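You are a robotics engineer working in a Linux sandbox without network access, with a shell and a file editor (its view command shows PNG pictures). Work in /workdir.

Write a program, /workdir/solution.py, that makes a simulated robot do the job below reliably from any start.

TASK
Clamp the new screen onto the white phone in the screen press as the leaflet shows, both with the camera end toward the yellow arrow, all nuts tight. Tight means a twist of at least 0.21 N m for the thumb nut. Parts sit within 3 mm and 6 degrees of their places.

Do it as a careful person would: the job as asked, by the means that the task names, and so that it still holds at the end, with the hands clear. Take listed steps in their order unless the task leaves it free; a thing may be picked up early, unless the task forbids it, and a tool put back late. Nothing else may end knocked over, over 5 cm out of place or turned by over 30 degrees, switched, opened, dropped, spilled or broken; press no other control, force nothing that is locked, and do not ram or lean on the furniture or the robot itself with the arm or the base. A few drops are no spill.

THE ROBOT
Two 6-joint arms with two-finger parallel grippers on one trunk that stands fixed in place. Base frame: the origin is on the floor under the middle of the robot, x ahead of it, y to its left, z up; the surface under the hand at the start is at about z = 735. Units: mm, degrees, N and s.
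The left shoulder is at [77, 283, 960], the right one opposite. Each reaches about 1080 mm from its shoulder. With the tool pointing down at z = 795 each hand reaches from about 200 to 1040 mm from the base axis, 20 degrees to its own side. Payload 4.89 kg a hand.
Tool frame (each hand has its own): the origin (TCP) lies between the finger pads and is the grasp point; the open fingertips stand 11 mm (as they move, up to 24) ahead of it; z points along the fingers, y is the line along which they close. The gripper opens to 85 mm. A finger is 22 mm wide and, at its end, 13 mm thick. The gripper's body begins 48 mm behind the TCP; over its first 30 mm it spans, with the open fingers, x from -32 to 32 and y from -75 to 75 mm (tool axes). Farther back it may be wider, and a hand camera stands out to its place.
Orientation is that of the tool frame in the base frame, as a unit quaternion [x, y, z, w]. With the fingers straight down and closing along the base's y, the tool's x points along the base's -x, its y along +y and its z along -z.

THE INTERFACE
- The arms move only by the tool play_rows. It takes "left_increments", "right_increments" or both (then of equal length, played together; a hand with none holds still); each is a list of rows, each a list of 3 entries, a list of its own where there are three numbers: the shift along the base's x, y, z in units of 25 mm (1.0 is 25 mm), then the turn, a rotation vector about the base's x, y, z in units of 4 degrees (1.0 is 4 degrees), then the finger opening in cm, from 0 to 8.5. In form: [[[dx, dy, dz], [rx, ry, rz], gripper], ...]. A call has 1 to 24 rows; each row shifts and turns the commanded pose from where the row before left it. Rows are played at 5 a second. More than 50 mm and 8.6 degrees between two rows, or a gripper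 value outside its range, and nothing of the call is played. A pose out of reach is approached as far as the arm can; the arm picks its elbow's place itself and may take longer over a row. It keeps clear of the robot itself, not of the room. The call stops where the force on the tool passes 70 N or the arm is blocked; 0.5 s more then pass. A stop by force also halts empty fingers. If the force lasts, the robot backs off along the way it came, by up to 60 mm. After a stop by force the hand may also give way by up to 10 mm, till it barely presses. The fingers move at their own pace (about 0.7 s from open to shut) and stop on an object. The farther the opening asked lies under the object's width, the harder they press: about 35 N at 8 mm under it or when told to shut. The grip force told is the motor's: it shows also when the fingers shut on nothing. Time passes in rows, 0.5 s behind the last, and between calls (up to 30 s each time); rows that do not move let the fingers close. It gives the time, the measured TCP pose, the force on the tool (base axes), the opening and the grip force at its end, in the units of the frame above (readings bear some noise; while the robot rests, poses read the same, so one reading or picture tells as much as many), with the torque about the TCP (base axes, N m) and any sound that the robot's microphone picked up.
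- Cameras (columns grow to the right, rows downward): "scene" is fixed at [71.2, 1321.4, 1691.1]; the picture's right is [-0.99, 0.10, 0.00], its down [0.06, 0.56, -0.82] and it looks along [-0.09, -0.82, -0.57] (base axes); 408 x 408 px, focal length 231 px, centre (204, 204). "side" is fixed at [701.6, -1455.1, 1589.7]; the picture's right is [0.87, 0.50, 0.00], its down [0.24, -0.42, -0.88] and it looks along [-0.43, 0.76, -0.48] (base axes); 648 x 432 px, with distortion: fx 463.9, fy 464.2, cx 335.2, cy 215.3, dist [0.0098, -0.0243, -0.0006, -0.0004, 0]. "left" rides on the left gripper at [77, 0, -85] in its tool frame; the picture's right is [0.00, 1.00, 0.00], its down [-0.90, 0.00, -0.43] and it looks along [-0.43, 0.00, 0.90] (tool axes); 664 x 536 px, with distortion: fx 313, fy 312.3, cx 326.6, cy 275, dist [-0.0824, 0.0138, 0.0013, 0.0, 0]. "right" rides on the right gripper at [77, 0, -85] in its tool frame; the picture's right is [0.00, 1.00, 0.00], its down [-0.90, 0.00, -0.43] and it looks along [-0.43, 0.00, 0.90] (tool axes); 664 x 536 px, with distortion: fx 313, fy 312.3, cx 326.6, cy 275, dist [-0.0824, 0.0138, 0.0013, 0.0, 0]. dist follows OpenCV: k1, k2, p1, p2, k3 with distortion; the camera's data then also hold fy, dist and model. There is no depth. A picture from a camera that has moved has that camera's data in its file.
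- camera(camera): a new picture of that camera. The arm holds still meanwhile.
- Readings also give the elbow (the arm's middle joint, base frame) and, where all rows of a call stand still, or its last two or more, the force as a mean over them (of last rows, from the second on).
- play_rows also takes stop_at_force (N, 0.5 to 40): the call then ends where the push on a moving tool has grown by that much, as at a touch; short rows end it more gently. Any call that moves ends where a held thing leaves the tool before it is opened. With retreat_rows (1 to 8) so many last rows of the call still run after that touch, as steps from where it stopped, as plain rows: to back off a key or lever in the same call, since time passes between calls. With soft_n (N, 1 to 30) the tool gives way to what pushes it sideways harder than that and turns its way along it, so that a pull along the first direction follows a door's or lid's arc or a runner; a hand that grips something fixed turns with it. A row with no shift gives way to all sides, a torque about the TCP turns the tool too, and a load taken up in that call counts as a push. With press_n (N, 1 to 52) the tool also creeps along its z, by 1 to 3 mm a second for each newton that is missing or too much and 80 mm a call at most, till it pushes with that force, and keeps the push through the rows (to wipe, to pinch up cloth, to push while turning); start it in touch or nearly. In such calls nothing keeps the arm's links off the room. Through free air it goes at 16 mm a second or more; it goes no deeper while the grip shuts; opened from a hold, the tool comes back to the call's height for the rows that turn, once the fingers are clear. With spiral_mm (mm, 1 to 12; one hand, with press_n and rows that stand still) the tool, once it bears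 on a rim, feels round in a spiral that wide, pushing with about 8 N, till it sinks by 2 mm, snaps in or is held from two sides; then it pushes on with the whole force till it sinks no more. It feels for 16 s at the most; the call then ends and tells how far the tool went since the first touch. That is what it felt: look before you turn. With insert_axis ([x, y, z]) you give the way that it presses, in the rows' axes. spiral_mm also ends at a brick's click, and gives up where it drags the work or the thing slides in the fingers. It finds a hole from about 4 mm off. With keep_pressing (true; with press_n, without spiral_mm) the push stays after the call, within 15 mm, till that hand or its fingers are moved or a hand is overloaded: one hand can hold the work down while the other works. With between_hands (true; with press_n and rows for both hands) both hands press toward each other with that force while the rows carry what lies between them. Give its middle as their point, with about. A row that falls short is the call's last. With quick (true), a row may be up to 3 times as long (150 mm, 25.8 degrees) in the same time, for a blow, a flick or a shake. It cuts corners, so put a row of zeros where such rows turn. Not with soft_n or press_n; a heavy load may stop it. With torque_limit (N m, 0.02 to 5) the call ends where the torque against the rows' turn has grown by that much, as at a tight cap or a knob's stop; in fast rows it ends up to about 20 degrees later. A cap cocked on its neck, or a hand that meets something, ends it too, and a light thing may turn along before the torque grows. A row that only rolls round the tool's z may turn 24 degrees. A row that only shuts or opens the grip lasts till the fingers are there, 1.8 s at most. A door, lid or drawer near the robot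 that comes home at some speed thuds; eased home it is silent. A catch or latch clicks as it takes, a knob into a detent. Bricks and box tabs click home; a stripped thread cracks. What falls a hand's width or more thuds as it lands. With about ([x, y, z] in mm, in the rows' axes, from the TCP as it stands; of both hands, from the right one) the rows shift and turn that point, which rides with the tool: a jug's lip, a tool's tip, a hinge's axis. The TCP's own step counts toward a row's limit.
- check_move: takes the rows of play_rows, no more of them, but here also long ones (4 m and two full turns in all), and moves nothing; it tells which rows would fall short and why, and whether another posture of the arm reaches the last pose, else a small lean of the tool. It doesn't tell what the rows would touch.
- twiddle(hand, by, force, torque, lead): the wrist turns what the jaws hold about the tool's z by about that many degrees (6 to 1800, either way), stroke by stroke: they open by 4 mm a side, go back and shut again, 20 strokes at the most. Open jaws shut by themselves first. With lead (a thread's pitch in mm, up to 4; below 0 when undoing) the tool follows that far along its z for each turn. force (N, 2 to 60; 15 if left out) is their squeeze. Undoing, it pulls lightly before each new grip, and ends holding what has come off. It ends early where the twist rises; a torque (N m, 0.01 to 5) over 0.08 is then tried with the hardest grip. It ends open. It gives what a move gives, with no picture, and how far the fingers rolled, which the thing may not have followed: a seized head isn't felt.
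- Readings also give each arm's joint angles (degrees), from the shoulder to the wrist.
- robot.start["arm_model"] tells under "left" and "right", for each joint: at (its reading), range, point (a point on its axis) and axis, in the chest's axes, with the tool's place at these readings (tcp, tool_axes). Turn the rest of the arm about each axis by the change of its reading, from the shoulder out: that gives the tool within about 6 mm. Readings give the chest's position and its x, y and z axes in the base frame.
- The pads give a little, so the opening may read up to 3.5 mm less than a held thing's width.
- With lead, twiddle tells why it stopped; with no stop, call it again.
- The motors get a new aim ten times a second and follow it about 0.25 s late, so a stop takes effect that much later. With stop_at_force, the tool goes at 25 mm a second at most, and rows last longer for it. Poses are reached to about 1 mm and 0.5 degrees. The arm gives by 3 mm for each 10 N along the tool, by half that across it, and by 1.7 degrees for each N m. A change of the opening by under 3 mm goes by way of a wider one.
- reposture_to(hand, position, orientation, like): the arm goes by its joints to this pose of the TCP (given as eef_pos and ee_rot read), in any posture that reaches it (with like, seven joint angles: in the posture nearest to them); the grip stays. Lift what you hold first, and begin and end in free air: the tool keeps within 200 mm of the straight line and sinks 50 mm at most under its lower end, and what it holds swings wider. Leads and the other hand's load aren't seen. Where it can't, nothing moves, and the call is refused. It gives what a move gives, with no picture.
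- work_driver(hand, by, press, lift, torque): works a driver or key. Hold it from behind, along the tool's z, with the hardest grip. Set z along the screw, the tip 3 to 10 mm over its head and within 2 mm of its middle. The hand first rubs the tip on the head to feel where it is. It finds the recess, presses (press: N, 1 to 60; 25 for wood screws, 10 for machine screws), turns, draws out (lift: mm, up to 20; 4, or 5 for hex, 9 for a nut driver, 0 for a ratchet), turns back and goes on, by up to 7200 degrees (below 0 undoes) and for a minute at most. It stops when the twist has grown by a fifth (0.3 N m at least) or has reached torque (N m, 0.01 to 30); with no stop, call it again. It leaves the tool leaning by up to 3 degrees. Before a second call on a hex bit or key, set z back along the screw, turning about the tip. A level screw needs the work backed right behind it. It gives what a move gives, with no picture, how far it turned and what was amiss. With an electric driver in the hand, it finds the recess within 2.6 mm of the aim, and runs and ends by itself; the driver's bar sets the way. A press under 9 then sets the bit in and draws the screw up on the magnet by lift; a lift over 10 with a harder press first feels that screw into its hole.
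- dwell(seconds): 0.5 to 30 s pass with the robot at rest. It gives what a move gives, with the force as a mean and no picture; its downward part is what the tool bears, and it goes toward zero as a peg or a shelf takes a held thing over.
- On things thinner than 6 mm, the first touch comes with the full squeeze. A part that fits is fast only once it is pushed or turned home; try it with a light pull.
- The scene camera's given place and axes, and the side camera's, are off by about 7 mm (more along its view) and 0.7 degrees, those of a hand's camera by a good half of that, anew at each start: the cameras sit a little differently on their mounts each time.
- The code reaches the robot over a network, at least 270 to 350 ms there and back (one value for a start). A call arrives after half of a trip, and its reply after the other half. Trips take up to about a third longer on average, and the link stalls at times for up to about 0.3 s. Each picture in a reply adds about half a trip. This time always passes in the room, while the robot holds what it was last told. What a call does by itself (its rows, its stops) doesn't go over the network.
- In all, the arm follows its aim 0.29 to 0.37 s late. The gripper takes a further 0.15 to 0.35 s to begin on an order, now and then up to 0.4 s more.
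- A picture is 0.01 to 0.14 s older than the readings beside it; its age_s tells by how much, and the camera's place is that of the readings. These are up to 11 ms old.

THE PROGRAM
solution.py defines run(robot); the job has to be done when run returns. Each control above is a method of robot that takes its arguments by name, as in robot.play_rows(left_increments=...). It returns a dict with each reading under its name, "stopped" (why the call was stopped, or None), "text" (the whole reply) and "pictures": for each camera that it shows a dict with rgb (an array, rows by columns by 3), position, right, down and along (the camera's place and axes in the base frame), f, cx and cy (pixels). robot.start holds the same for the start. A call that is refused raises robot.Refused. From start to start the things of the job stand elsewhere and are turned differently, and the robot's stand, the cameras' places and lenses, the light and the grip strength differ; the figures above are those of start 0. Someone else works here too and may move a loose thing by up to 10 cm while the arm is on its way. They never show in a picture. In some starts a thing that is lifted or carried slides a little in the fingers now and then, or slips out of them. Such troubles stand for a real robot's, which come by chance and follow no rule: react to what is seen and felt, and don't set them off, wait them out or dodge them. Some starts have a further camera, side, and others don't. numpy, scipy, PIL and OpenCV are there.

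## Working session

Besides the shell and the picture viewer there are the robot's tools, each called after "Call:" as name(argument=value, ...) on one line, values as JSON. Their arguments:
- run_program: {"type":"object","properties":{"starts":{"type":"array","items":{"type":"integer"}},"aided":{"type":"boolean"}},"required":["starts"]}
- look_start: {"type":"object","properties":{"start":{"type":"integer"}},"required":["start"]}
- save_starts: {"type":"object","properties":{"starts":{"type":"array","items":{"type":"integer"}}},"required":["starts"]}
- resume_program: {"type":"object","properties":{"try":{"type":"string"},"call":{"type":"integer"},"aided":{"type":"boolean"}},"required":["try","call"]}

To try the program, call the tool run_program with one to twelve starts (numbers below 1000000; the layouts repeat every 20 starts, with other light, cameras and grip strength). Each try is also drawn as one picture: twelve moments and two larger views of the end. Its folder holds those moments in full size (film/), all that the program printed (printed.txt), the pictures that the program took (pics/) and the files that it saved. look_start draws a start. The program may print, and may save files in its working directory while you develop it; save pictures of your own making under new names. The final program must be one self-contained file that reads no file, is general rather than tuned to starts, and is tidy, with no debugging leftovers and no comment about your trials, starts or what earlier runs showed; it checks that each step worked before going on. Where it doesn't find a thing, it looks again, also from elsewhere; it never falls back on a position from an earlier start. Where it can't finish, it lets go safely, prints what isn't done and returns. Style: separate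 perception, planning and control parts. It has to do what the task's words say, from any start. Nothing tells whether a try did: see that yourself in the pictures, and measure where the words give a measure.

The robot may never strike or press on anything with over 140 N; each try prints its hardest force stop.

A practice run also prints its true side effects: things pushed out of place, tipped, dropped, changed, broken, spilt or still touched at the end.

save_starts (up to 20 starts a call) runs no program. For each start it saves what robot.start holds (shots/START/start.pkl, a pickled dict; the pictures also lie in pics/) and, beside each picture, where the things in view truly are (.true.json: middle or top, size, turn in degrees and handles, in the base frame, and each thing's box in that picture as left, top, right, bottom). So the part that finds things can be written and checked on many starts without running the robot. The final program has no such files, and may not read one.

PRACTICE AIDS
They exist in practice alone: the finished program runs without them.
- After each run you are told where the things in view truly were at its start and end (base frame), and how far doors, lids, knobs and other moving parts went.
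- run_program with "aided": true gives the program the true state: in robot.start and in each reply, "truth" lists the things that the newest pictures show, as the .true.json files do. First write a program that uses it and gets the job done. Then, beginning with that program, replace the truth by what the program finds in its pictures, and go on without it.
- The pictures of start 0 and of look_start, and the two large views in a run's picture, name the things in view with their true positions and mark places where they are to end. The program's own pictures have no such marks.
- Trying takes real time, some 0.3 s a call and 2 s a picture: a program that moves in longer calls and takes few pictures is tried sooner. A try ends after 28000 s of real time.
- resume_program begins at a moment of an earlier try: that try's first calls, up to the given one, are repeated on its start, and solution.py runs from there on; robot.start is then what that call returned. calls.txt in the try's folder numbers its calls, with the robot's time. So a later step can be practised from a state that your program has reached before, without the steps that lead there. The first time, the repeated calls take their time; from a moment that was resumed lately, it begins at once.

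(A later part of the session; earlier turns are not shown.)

View /workdir/dev/sheet0.png

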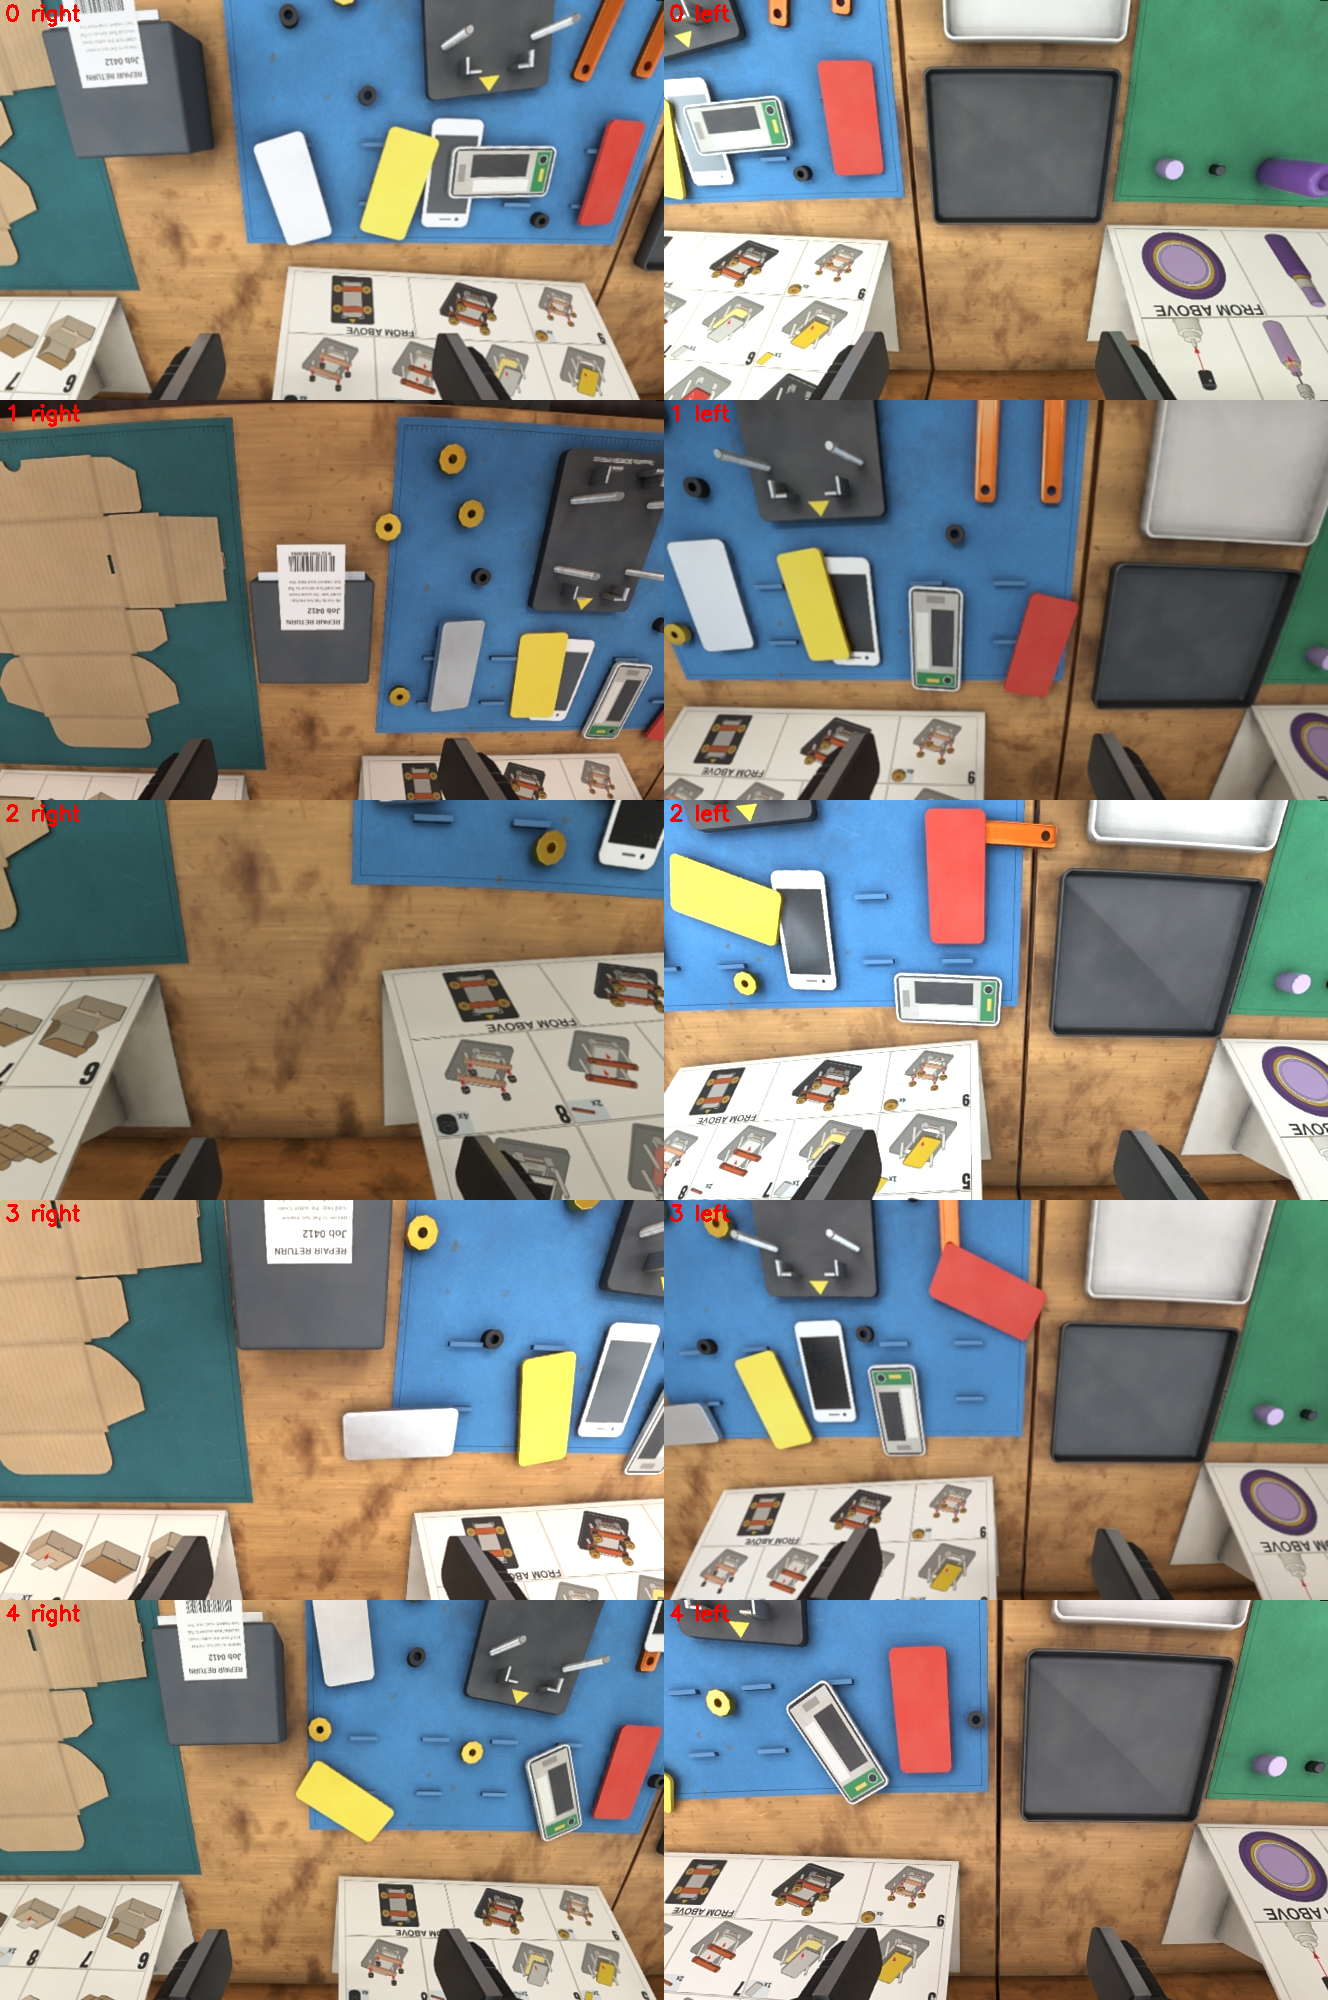

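View /workdir/dev/sheet1.png

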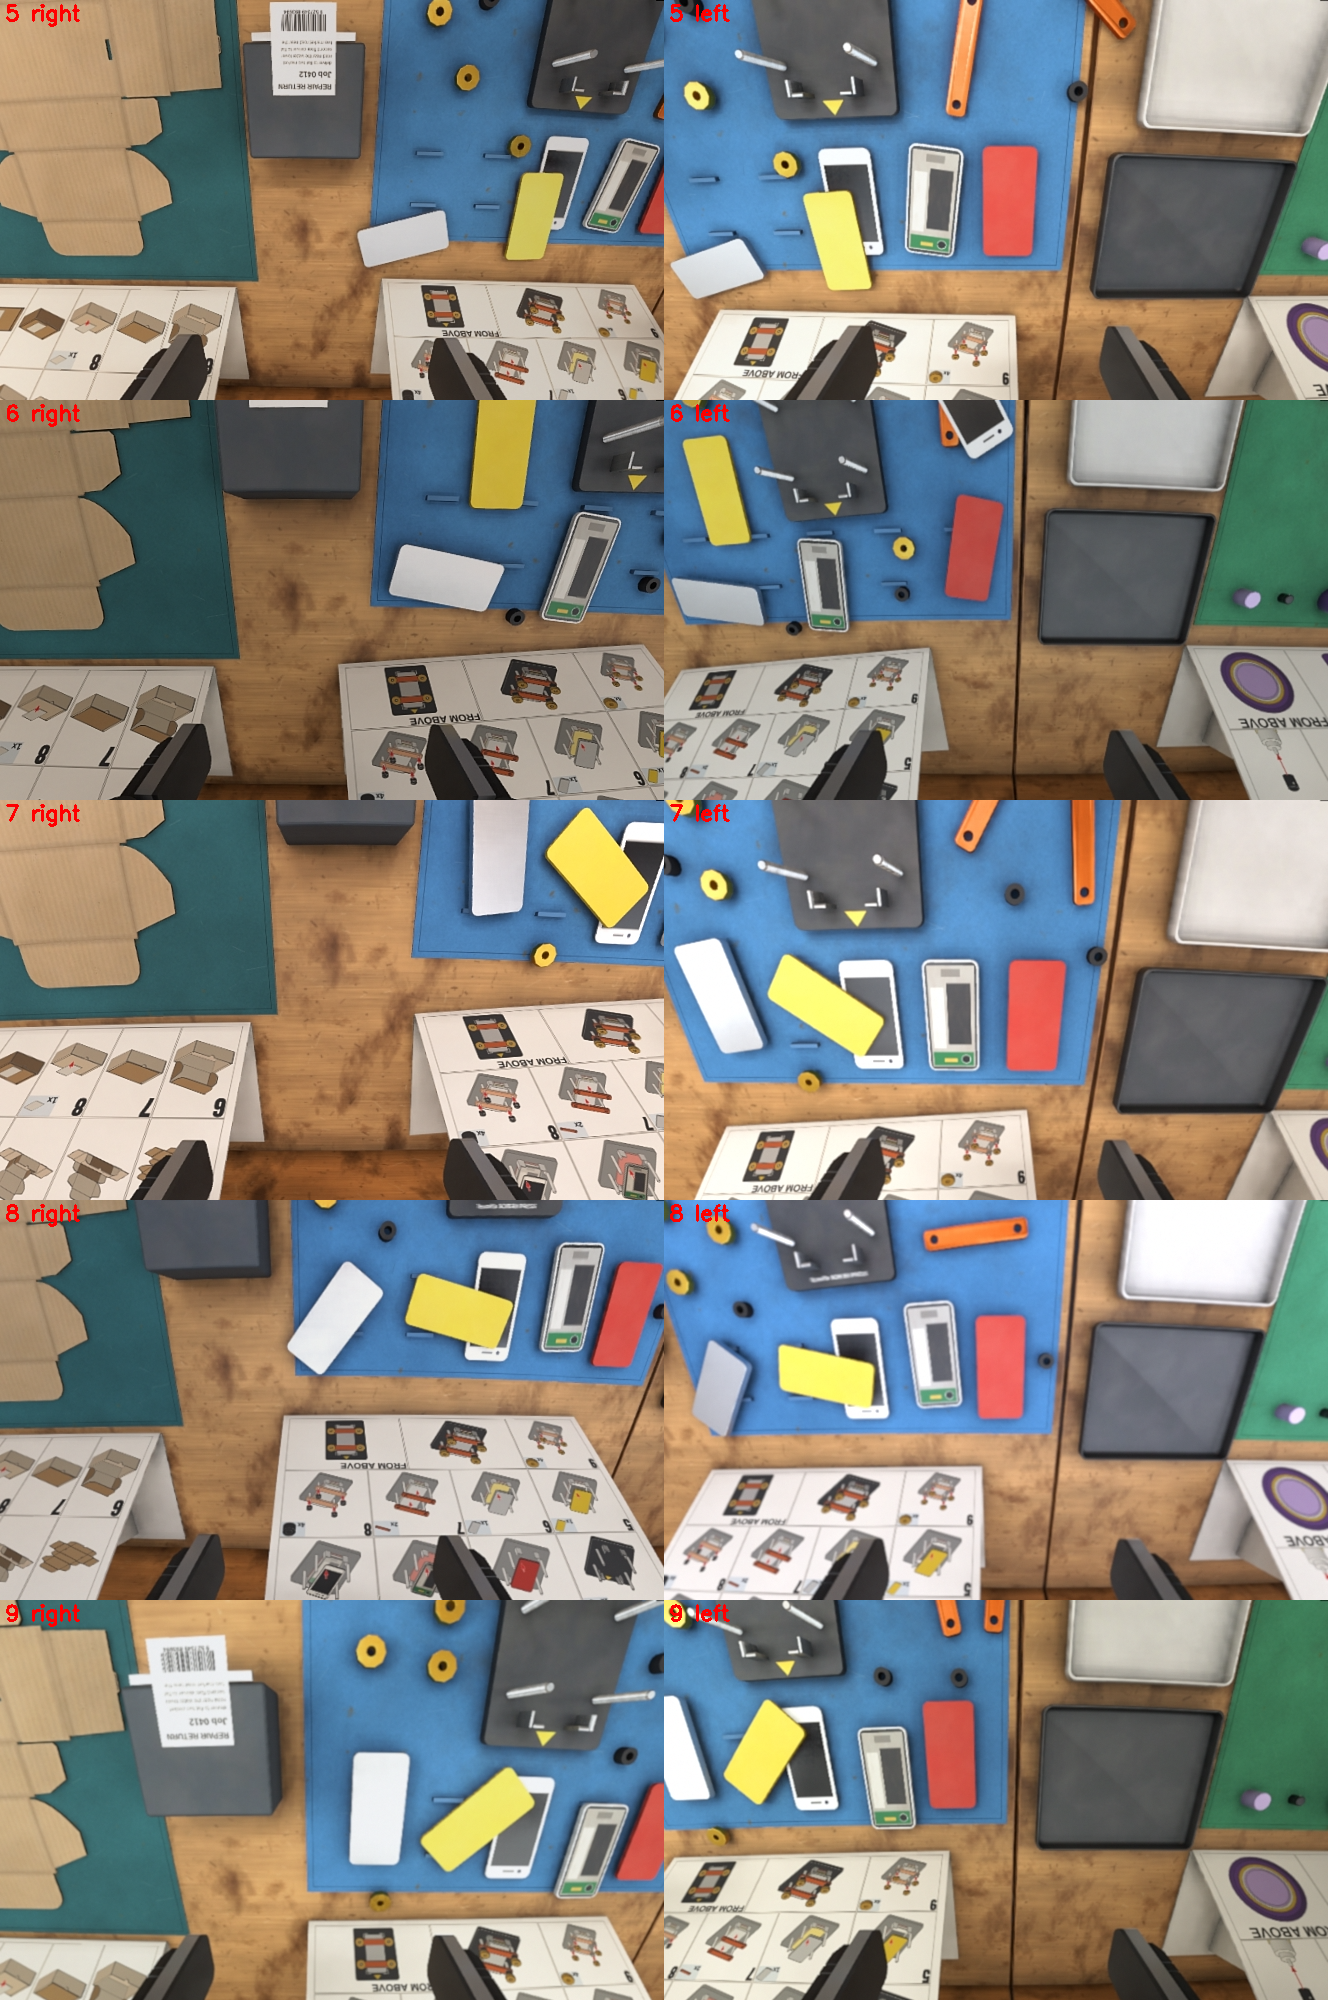

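```bash
cd /workdir; cat > dev/layouts.py <<'E'
import json,glob,numpy as np,cv2
col={'cross bar':(0,128,255),'new screen':(255,255,255),'pressure plate':(170,170,170),'red rubber bed':(0,0,255),'rubber buffer':(0,0,0),'screen press base':(60,60,60),'thumb nut':(0,200,230),'white phone body':(100,200,100),'yellow rubber pad':(0,255,255),'address label':(200,200,255)}
tiles=[]
for s in range(20):
    T={}
    for f in glob.glob(f'shots/{s}/pics/*.true.json'):
        for t in json.load(open(f))['things']:
            T[(t['name'],tuple(t['centre']))]=t
    b=[t for t in T.values() if t['name']=='screen press base'][0]
    k=0.72
    im=np.full((350,470,3),(160,110,60),np.uint8)
    def P(x,y): return (int(235-(y-b['centre'][1])*k),int(250-(x-b['centre'][0])*k))
    for t in sorted(T.values(),key=lambda t:t['centre'][2] if t['name']!='screen press base' else 0):
        a=np.radians(t['yaw']);u=np.array([np.cos(a),np.sin(a)]);v=np.array([-u[1],u[0]]);c=np.array(t['centre'][:2])
        w,l=t['size'][0]/2,t['size'][1]/2
        if t['name'] in('thumb nut','rubber buffer'):
            cv2.circle(im,P(*c),int(w*k),col[t['name']],-1)
        else:
            pts=np.array([P(*(c+i*w*u+j*l*v)) for i,j in[(1,1),(1,-1),(-1,-1),(-1,1)]])
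            cv2.fillPoly(im,[pts],col.get(t['name'],(255,0,255)));cv2.polylines(im,[pts],True,(0,0,0),1)
            cv2.circle(im,P(*(c+v*l*0.8)),3,(255,0,255),-1)
        if t['tilt']>1 or t['foot_top_z'][0]>745: cv2.putText(im,f"{t['tilt']}/{t['centre'][2]:.0f}",P(*c),0,0.4,(255,0,0) if t['name']!='rubber buffer' else (255,255,255),1)
    cv2.putText(im,f"{s} {b['centre'][:2]} n={len(T)}",(5,15),0,0.5,(255,255,255),1)
    cv2.rectangle(im,(0,0),(469,349),(0,0,0),1)
    tiles.append(im)
cv2.imwrite('dev/layouts.png',np.vstack([np.hstack(tiles[i*4:i*4+4]) for i in range(5)]))
E
python3 dev/layouts.py
```

```text
(no output)
```

View /workdir/dev/layouts.png

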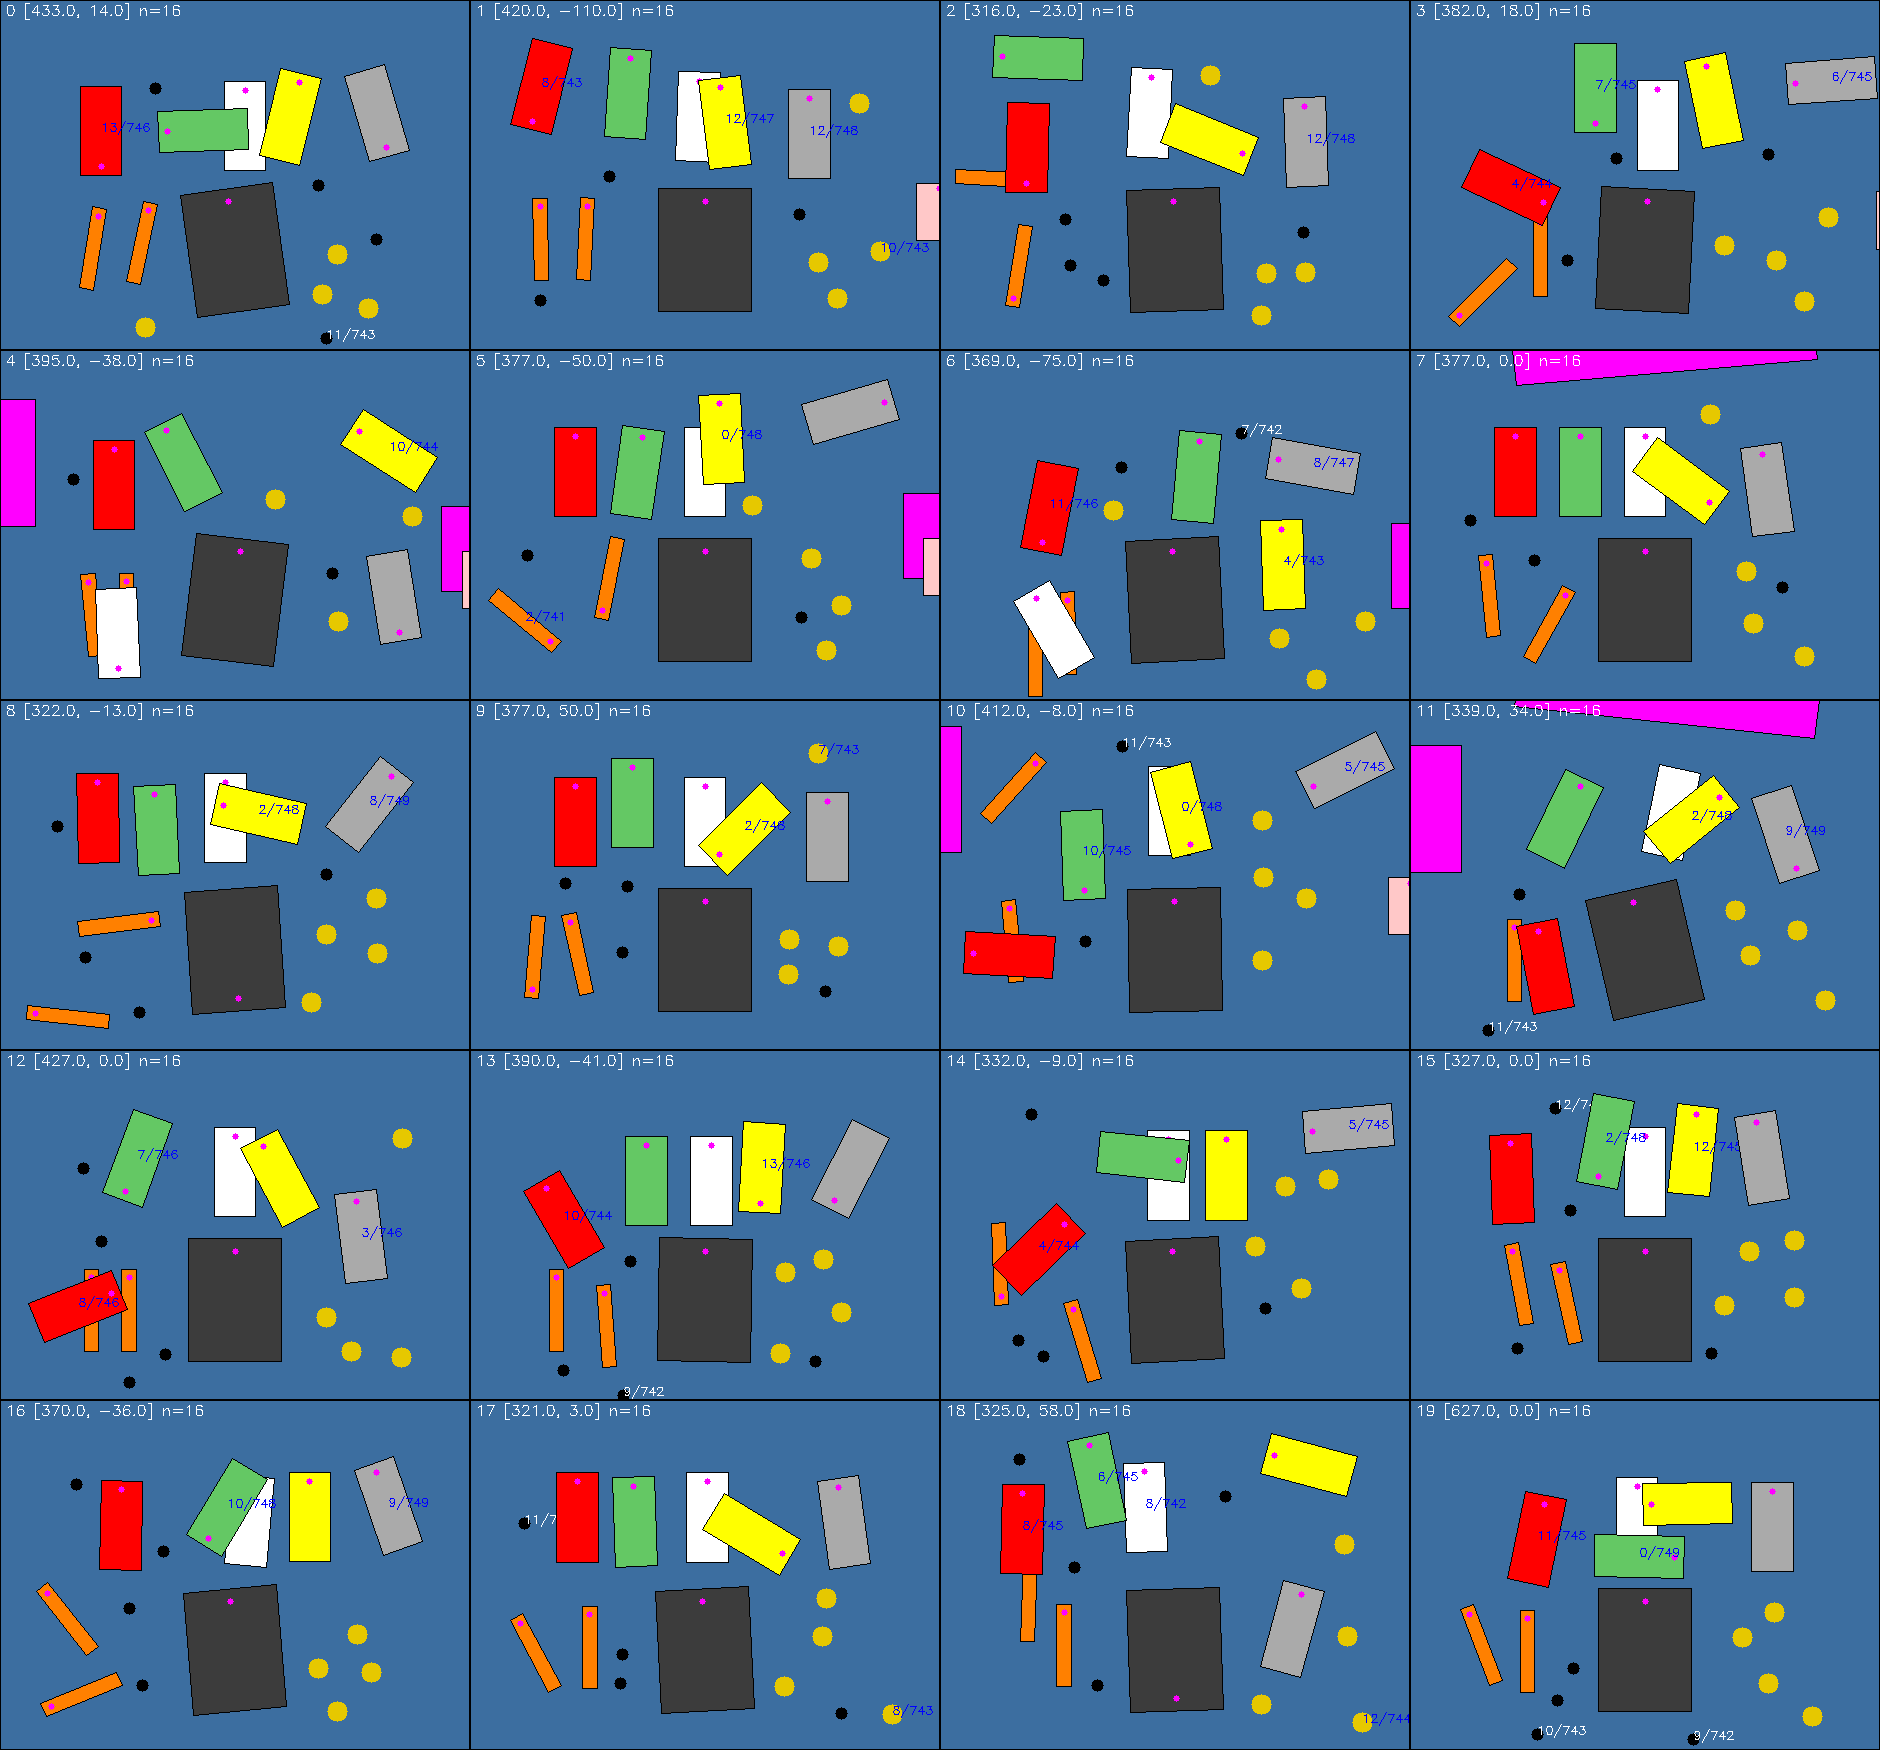

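```bash
cd /workdir; cat > dev/base.py <<'E'
import numpy as np, cv2, time, pickle
from scipy.spatial.transform import Rotation as Rot
DOWN=Rot.from_quat([0,1,0,0])
def down(yaw=0,pitch=0): return Rot.from_euler('z',yaw,degrees=True)*Rot.from_euler('y',pitch,degrees=True)*DOWN
class Arm:
    def __init__(s,robot,hand):
        s.r=robot;s.h=hand;s.upd(robot.start);s.g=min(8.5,robot.start[hand+'_grip_width']/10)
    def upd(s,o):
        s.o=o;s.p=np.array(o[s.h+'_eef_pos']);s.R=Rot.from_quat(o[s.h+'_ee_rot']);return o
    def go(s,p=None,R=None,g=None,step=45,astep=8,**kw):
        p=s.p if p is None else np.array(p,float);R=s.R if R is None else R
        if g is not None:s.g=g
        d=p-s.p;w=np.degrees((R*s.R.inv()).as_rotvec())
        n=int(max(1,np.ceil(np.linalg.norm(d)/step),np.ceil(np.linalg.norm(w)/astep)))
        rows=[[list(d/n/25),list(w/n/4),s.g]]*n
        while rows:
            o=s.upd(s.r.play_rows(**{s.h+'_increments':rows[:24]},**kw));rows=rows[24:]
            if o['stopped']:print('stopped',o['stopped']);break
        return o
    def look(s,name=None):
        o=s.r.camera(camera=s.h);return o['pictures'][s.h]
E
cat dev/base.py > solution.py; cat >> solution.py <<'E'
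def run(robot):
    a=Arm(robot,'right')
    t=time.time();o=a.go([560,40,1000],down(0,-25));print(time.time()-t,o['text'],list(o.get('pictures',{})))
    t=time.time();a.look();print(time.time()-t)
    for y in (-70,40,150):
        a.go([660,y,960],down(0,-25));a.look()
        a.go([660,y,880],down(0,-25));a.look()
    a.go([500,14,1000],down(0,0));a.look()
    a.go([450,14,900],down(0,0));a.look()
    a.go([410,14,860],down(0,0));a.look()
    a.go([420,-120,830],down(0,0));a.look()
    a.go([420,-128,790],down(0,0));a.look()
    a.go([420,-128,880],down(0,0))
    a.go([600,30,880],down(0,0))
    a.go([600,30,810],down(0,0));a.look()
    o=a.go([500,-200,1000],down(0,0))
    print(o['text'])
E
```

```text
(no output)
```

Call:
run_program(starts=[0], aided=true)

```text
start 0: the program ran to its end; ended at 33 s after 29 calls; force stops 0; side effects: none; picture: runs/002_start0/film.png
truly, at the start (base frame, mm): screen press base middle [433.0, 14.0, 774.0], turned -82.0 degrees; red rubber bed middle [598.0, 200.0, 746.0], turned 90.0 degrees; white phone body middle [599.0, 58.0, 748.0], turned 2.0 degrees; new screen middle [605.0, 0.0, 745.0], turned -90.0 degrees; yellow rubber pad middle [618.0, -63.0, 747.0], turned -104.0 degrees; pressure plate middle [623.0, -183.0, 749.0], turned 106.0 degrees; cross bar middle [435.0, 211.0, 741.0], turned -99.0 degrees; cross bar middle [443.0, 143.0, 741.0], turned -102.0 degrees; rubber buffer middle [310.0, -113.0, 743.0], turned 109.0 degrees; rubber buffer middle [657.0, 125.0, 743.0], turned -123.0 degrees; rubber buffer middle [522.0, -102.0, 743.0], turned -63.0 degrees; rubber buffer middle [448.0, -183.0, 743.0], turned -50.0 degrees; thumb nut middle [326.0, 138.0, 744.0], turned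 -88.0 degrees; thumb nut middle [371.0, -108.0, 744.0], turned -73.0 degrees; thumb nut middle [427.0, -128.0, 744.0], turned -59.0 degrees; thumb nut middle [352.0, -172.0, 744.0], turned -12.0 degrees
truly, at the end (base frame, mm): screen press base middle [433.0, 14.0, 774.0], turned -82.0 degrees; red rubber bed middle [598.0, 200.0, 746.0], turned 90.0 degrees; white phone body middle [599.0, 58.0, 748.0], turned 2.0 degrees; new screen middle [605.0, 0.0, 745.0], turned -90.0 degrees; yellow rubber pad middle [618.0, -63.0, 747.0], turned -104.0 degrees; pressure plate middle [623.0, -183.0, 749.0], turned 106.0 degrees; cross bar middle [435.0, 211.0, 741.0], turned -99.0 degrees; cross bar middle [443.0, 143.0, 741.0], turned -102.0 degrees; rubber buffer middle [310.0, -113.0, 743.0], turned 109.0 degrees; rubber buffer middle [657.0, 125.0, 743.0], turned -123.0 degrees; rubber buffer middle [522.0, -102.0, 743.0], turned -63.0 degrees; rubber buffer middle [448.0, -183.0, 743.0], turned -50.0 degrees; thumb nut middle [326.0, 138.0, 744.0], turned -88.0 degrees; thumb nut middle [371.0, -108.0, 744.0], turned -73.0 degrees; thumb nut middle [427.0, -128.0, 744.0], turned -59.0 degrees; thumb nut middle [352.0, -172.0, 744.0], turned -12.0 degrees
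2.3090925216674805 clock: 2.0
left_eef_pos: [691.3, 361.5, 1051.6]
left_ee_rot: [0.0, 1.0, 0.0, 0.0]
left_contact_force: [0.0, -0.1, 0.6]
left_torque: [-0.02, 0.0, -0.01]
left_grip_width: 85.4
left_gripper_force: 0.2
left_joint angles: [-6.9, 18.4, 0.0, 81.9, 100.3, 90.0, -6.9]
left_elbow: [193.8, 428.7, 1364.7]
right_eef_pos: [558.6, 40.5, 998.5]
right_ee_rot: [0.001, 0.976, 0.0, 0.216]
right_contact_force: [0.2, -0.1, 0.7]
right_torque: [0.01, 0.01, -0.02]
right_grip_width: 85.4
right_gripper_force: 0.0
right_joint angles: [36.5, 20.4, 0.0, 96.1, 137.1, 104.6, 34.1]
right_elbow: [175.7, -327.2, 1357.2]
right joints allow a turn about the tool's z of: [140.0, -200.0]
chest position: [-0.0, 0.0, 960.0]
chest axes: [[1.0, 0.0001, 0.0], [-0.0001, 1.0, 0.0], [0.0, 0.0, 1.0]] []
3.1916542053222656
clock: 32.8
left_eef_pos: [691.7, 361.2, 1051.4]
left_ee_rot: [0.0, 1.0, 0.0, 0.0]
left_contact_force: [0.4, 0.8, 0.5]
left_torque: [-0.02, 0.0, -0.05]
left_grip_width: 85.4
left_gripper_force: 0.1
left_joint angles: [-6.9, 18.4, 0.0, 81.9, 100.3, 90.0, -6.9]
left_elbow: [193.8, 428.7, 1364.7]
right_eef_pos: [498.5, -202.7, 998.6]
right_ee_rot: [-0.003, 1.0, 0.003, 0.004]
right_contact_force: [-0.3, 0.2, -0.1]
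right_torque: [-0.03, 0.01, -0.01]
right_grip_width: 85.4
right_gripper_force: 0.0
right_joint angles: [10.3, 0.5, 0.0, 111.3, 112.3, 89.6, 10.0]
right_elbow: [63.9, -410.1, 1385.2]
right joints allow a turn about the tool's z of: [160.0, -180.0]
chest position: [0.2, 0.0, 960.0]
chest axes: [[1.0, -0.0001, -0.0001], [0.0001, 1.0, 0.0], [0.0001, 0.0, 1.0]]
```

```bash
cd /workdir; ls -R runs/002_start0 | head -80; cat runs/002_start0/calls.txt | cut -c1-200 | head -40
```

```text
runs/002_start0:
calls.txt
film
film.png
pics
printed.txt
solution.py

runs/002_start0/film:
00_0s.png
01_6s.png
02_6s.png
03_12s.png
04_12s.png
05_19s.png
06_19s.png
07_25s.png
08_25s.png
09_30s.png
10_30s.png
11_33s.png

runs/002_start0/pics:
000_left.json
000_left.png
000_right.json
000_right.png
000_scene.json
000_scene.png
000_side.json
000_side.png
002_right.json
002_right.png
004_right.json
004_right.png
007_right.json
007_right.png
009_right.json
009_right.png
011_right.json
011_right.png
014_right.json
014_right.png
016_right.json
016_right.png
018_right.json
018_right.png
021_right.json
021_right.png
023_right.json
023_right.png
025_right.json
025_right.png
028_right.json
028_right.png
033_right.json
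033_right.png
1 2.0 s play_rows
2 2.4 s camera
3 4.2 s play_rows
4 4.6 s camera
5 6.1 s play_rows
6 6.4 s camera
7 8.2 s play_rows
8 8.4 s camera
9 9.9 s play_rows
10 10.3 s camera
11 12.1 s play_rows
12 12.4 s camera
13 13.9 s play_rows
14 14.2 s camera
15 16.5 s play_rows
16 16.9 s camera
17 18.6 s play_rows
18 18.9 s camera
19 20.4 s play_rows
20 20.7 s camera
21 22.7 s play_rows
22 23.1 s camera
23 24.4 s play_rows
24 24.7 s camera
25 26.5 s play_rows
26 28.6 s play_rows
27 29.9 s play_rows
28 30.3 s camera
29 32.8 s play_rows
```

```bash
cd /workdir; python3 -c "
import cv2,numpy as np
d='runs/002_start0/pics/'
L=[cv2.rotate(cv2.imread(d+f'{n:03d}_right.png'),cv2.ROTATE_180) for n in (2,4,7,9,11,14)]
cv2.imwrite('dev/v.png',np.vstack([np.hstack(L[:3]),np.hstack(L[3:])]))
"
```

```text
(no output)
```

View /workdir/dev/v.png

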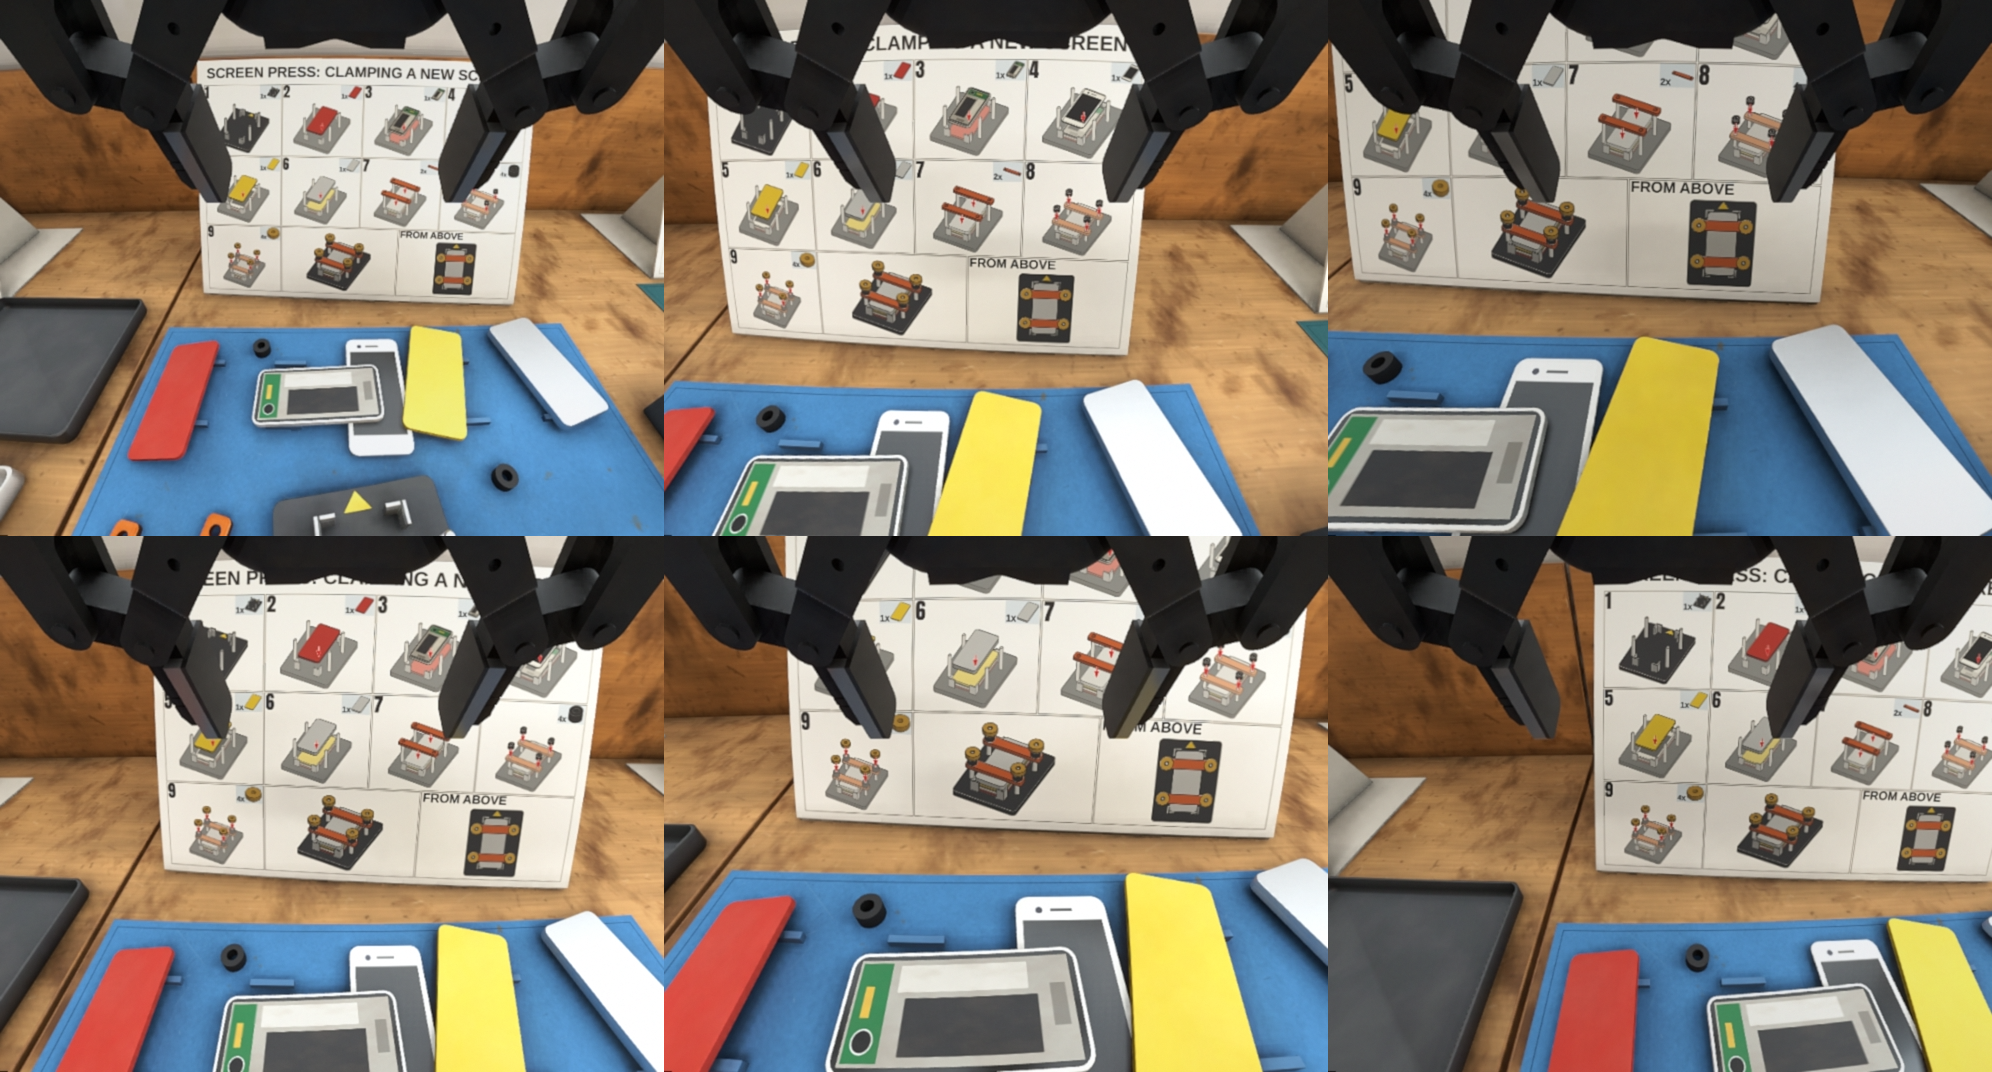

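```bash
cd /workdir; python3 -c "
import cv2,numpy as np
d='runs/002_start0/pics/'
L=[cv2.imread(d+f'{n:03d}_right.png') for n in (18,21,23,25,28,33)]
cv2.imwrite('dev/v.png',np.vstack([np.hstack(L[:3]),np.hstack(L[3:])]))
a=cv2.rotate(cv2.imread(d+'011_right.png'),cv2.ROTATE_180)[50:300,120:620]
b=cv2.rotate(cv2.imread(d+'004_right.png'),cv2.ROTATE_180)[50:300,0:500]
cv2.imwrite('dev/v2.png',cv2.resize(np.vstack([a,b]),None,fx=3,fy=3,interpolation=cv2.INTER_CUBIC))
"
```

```text
(no output)
```

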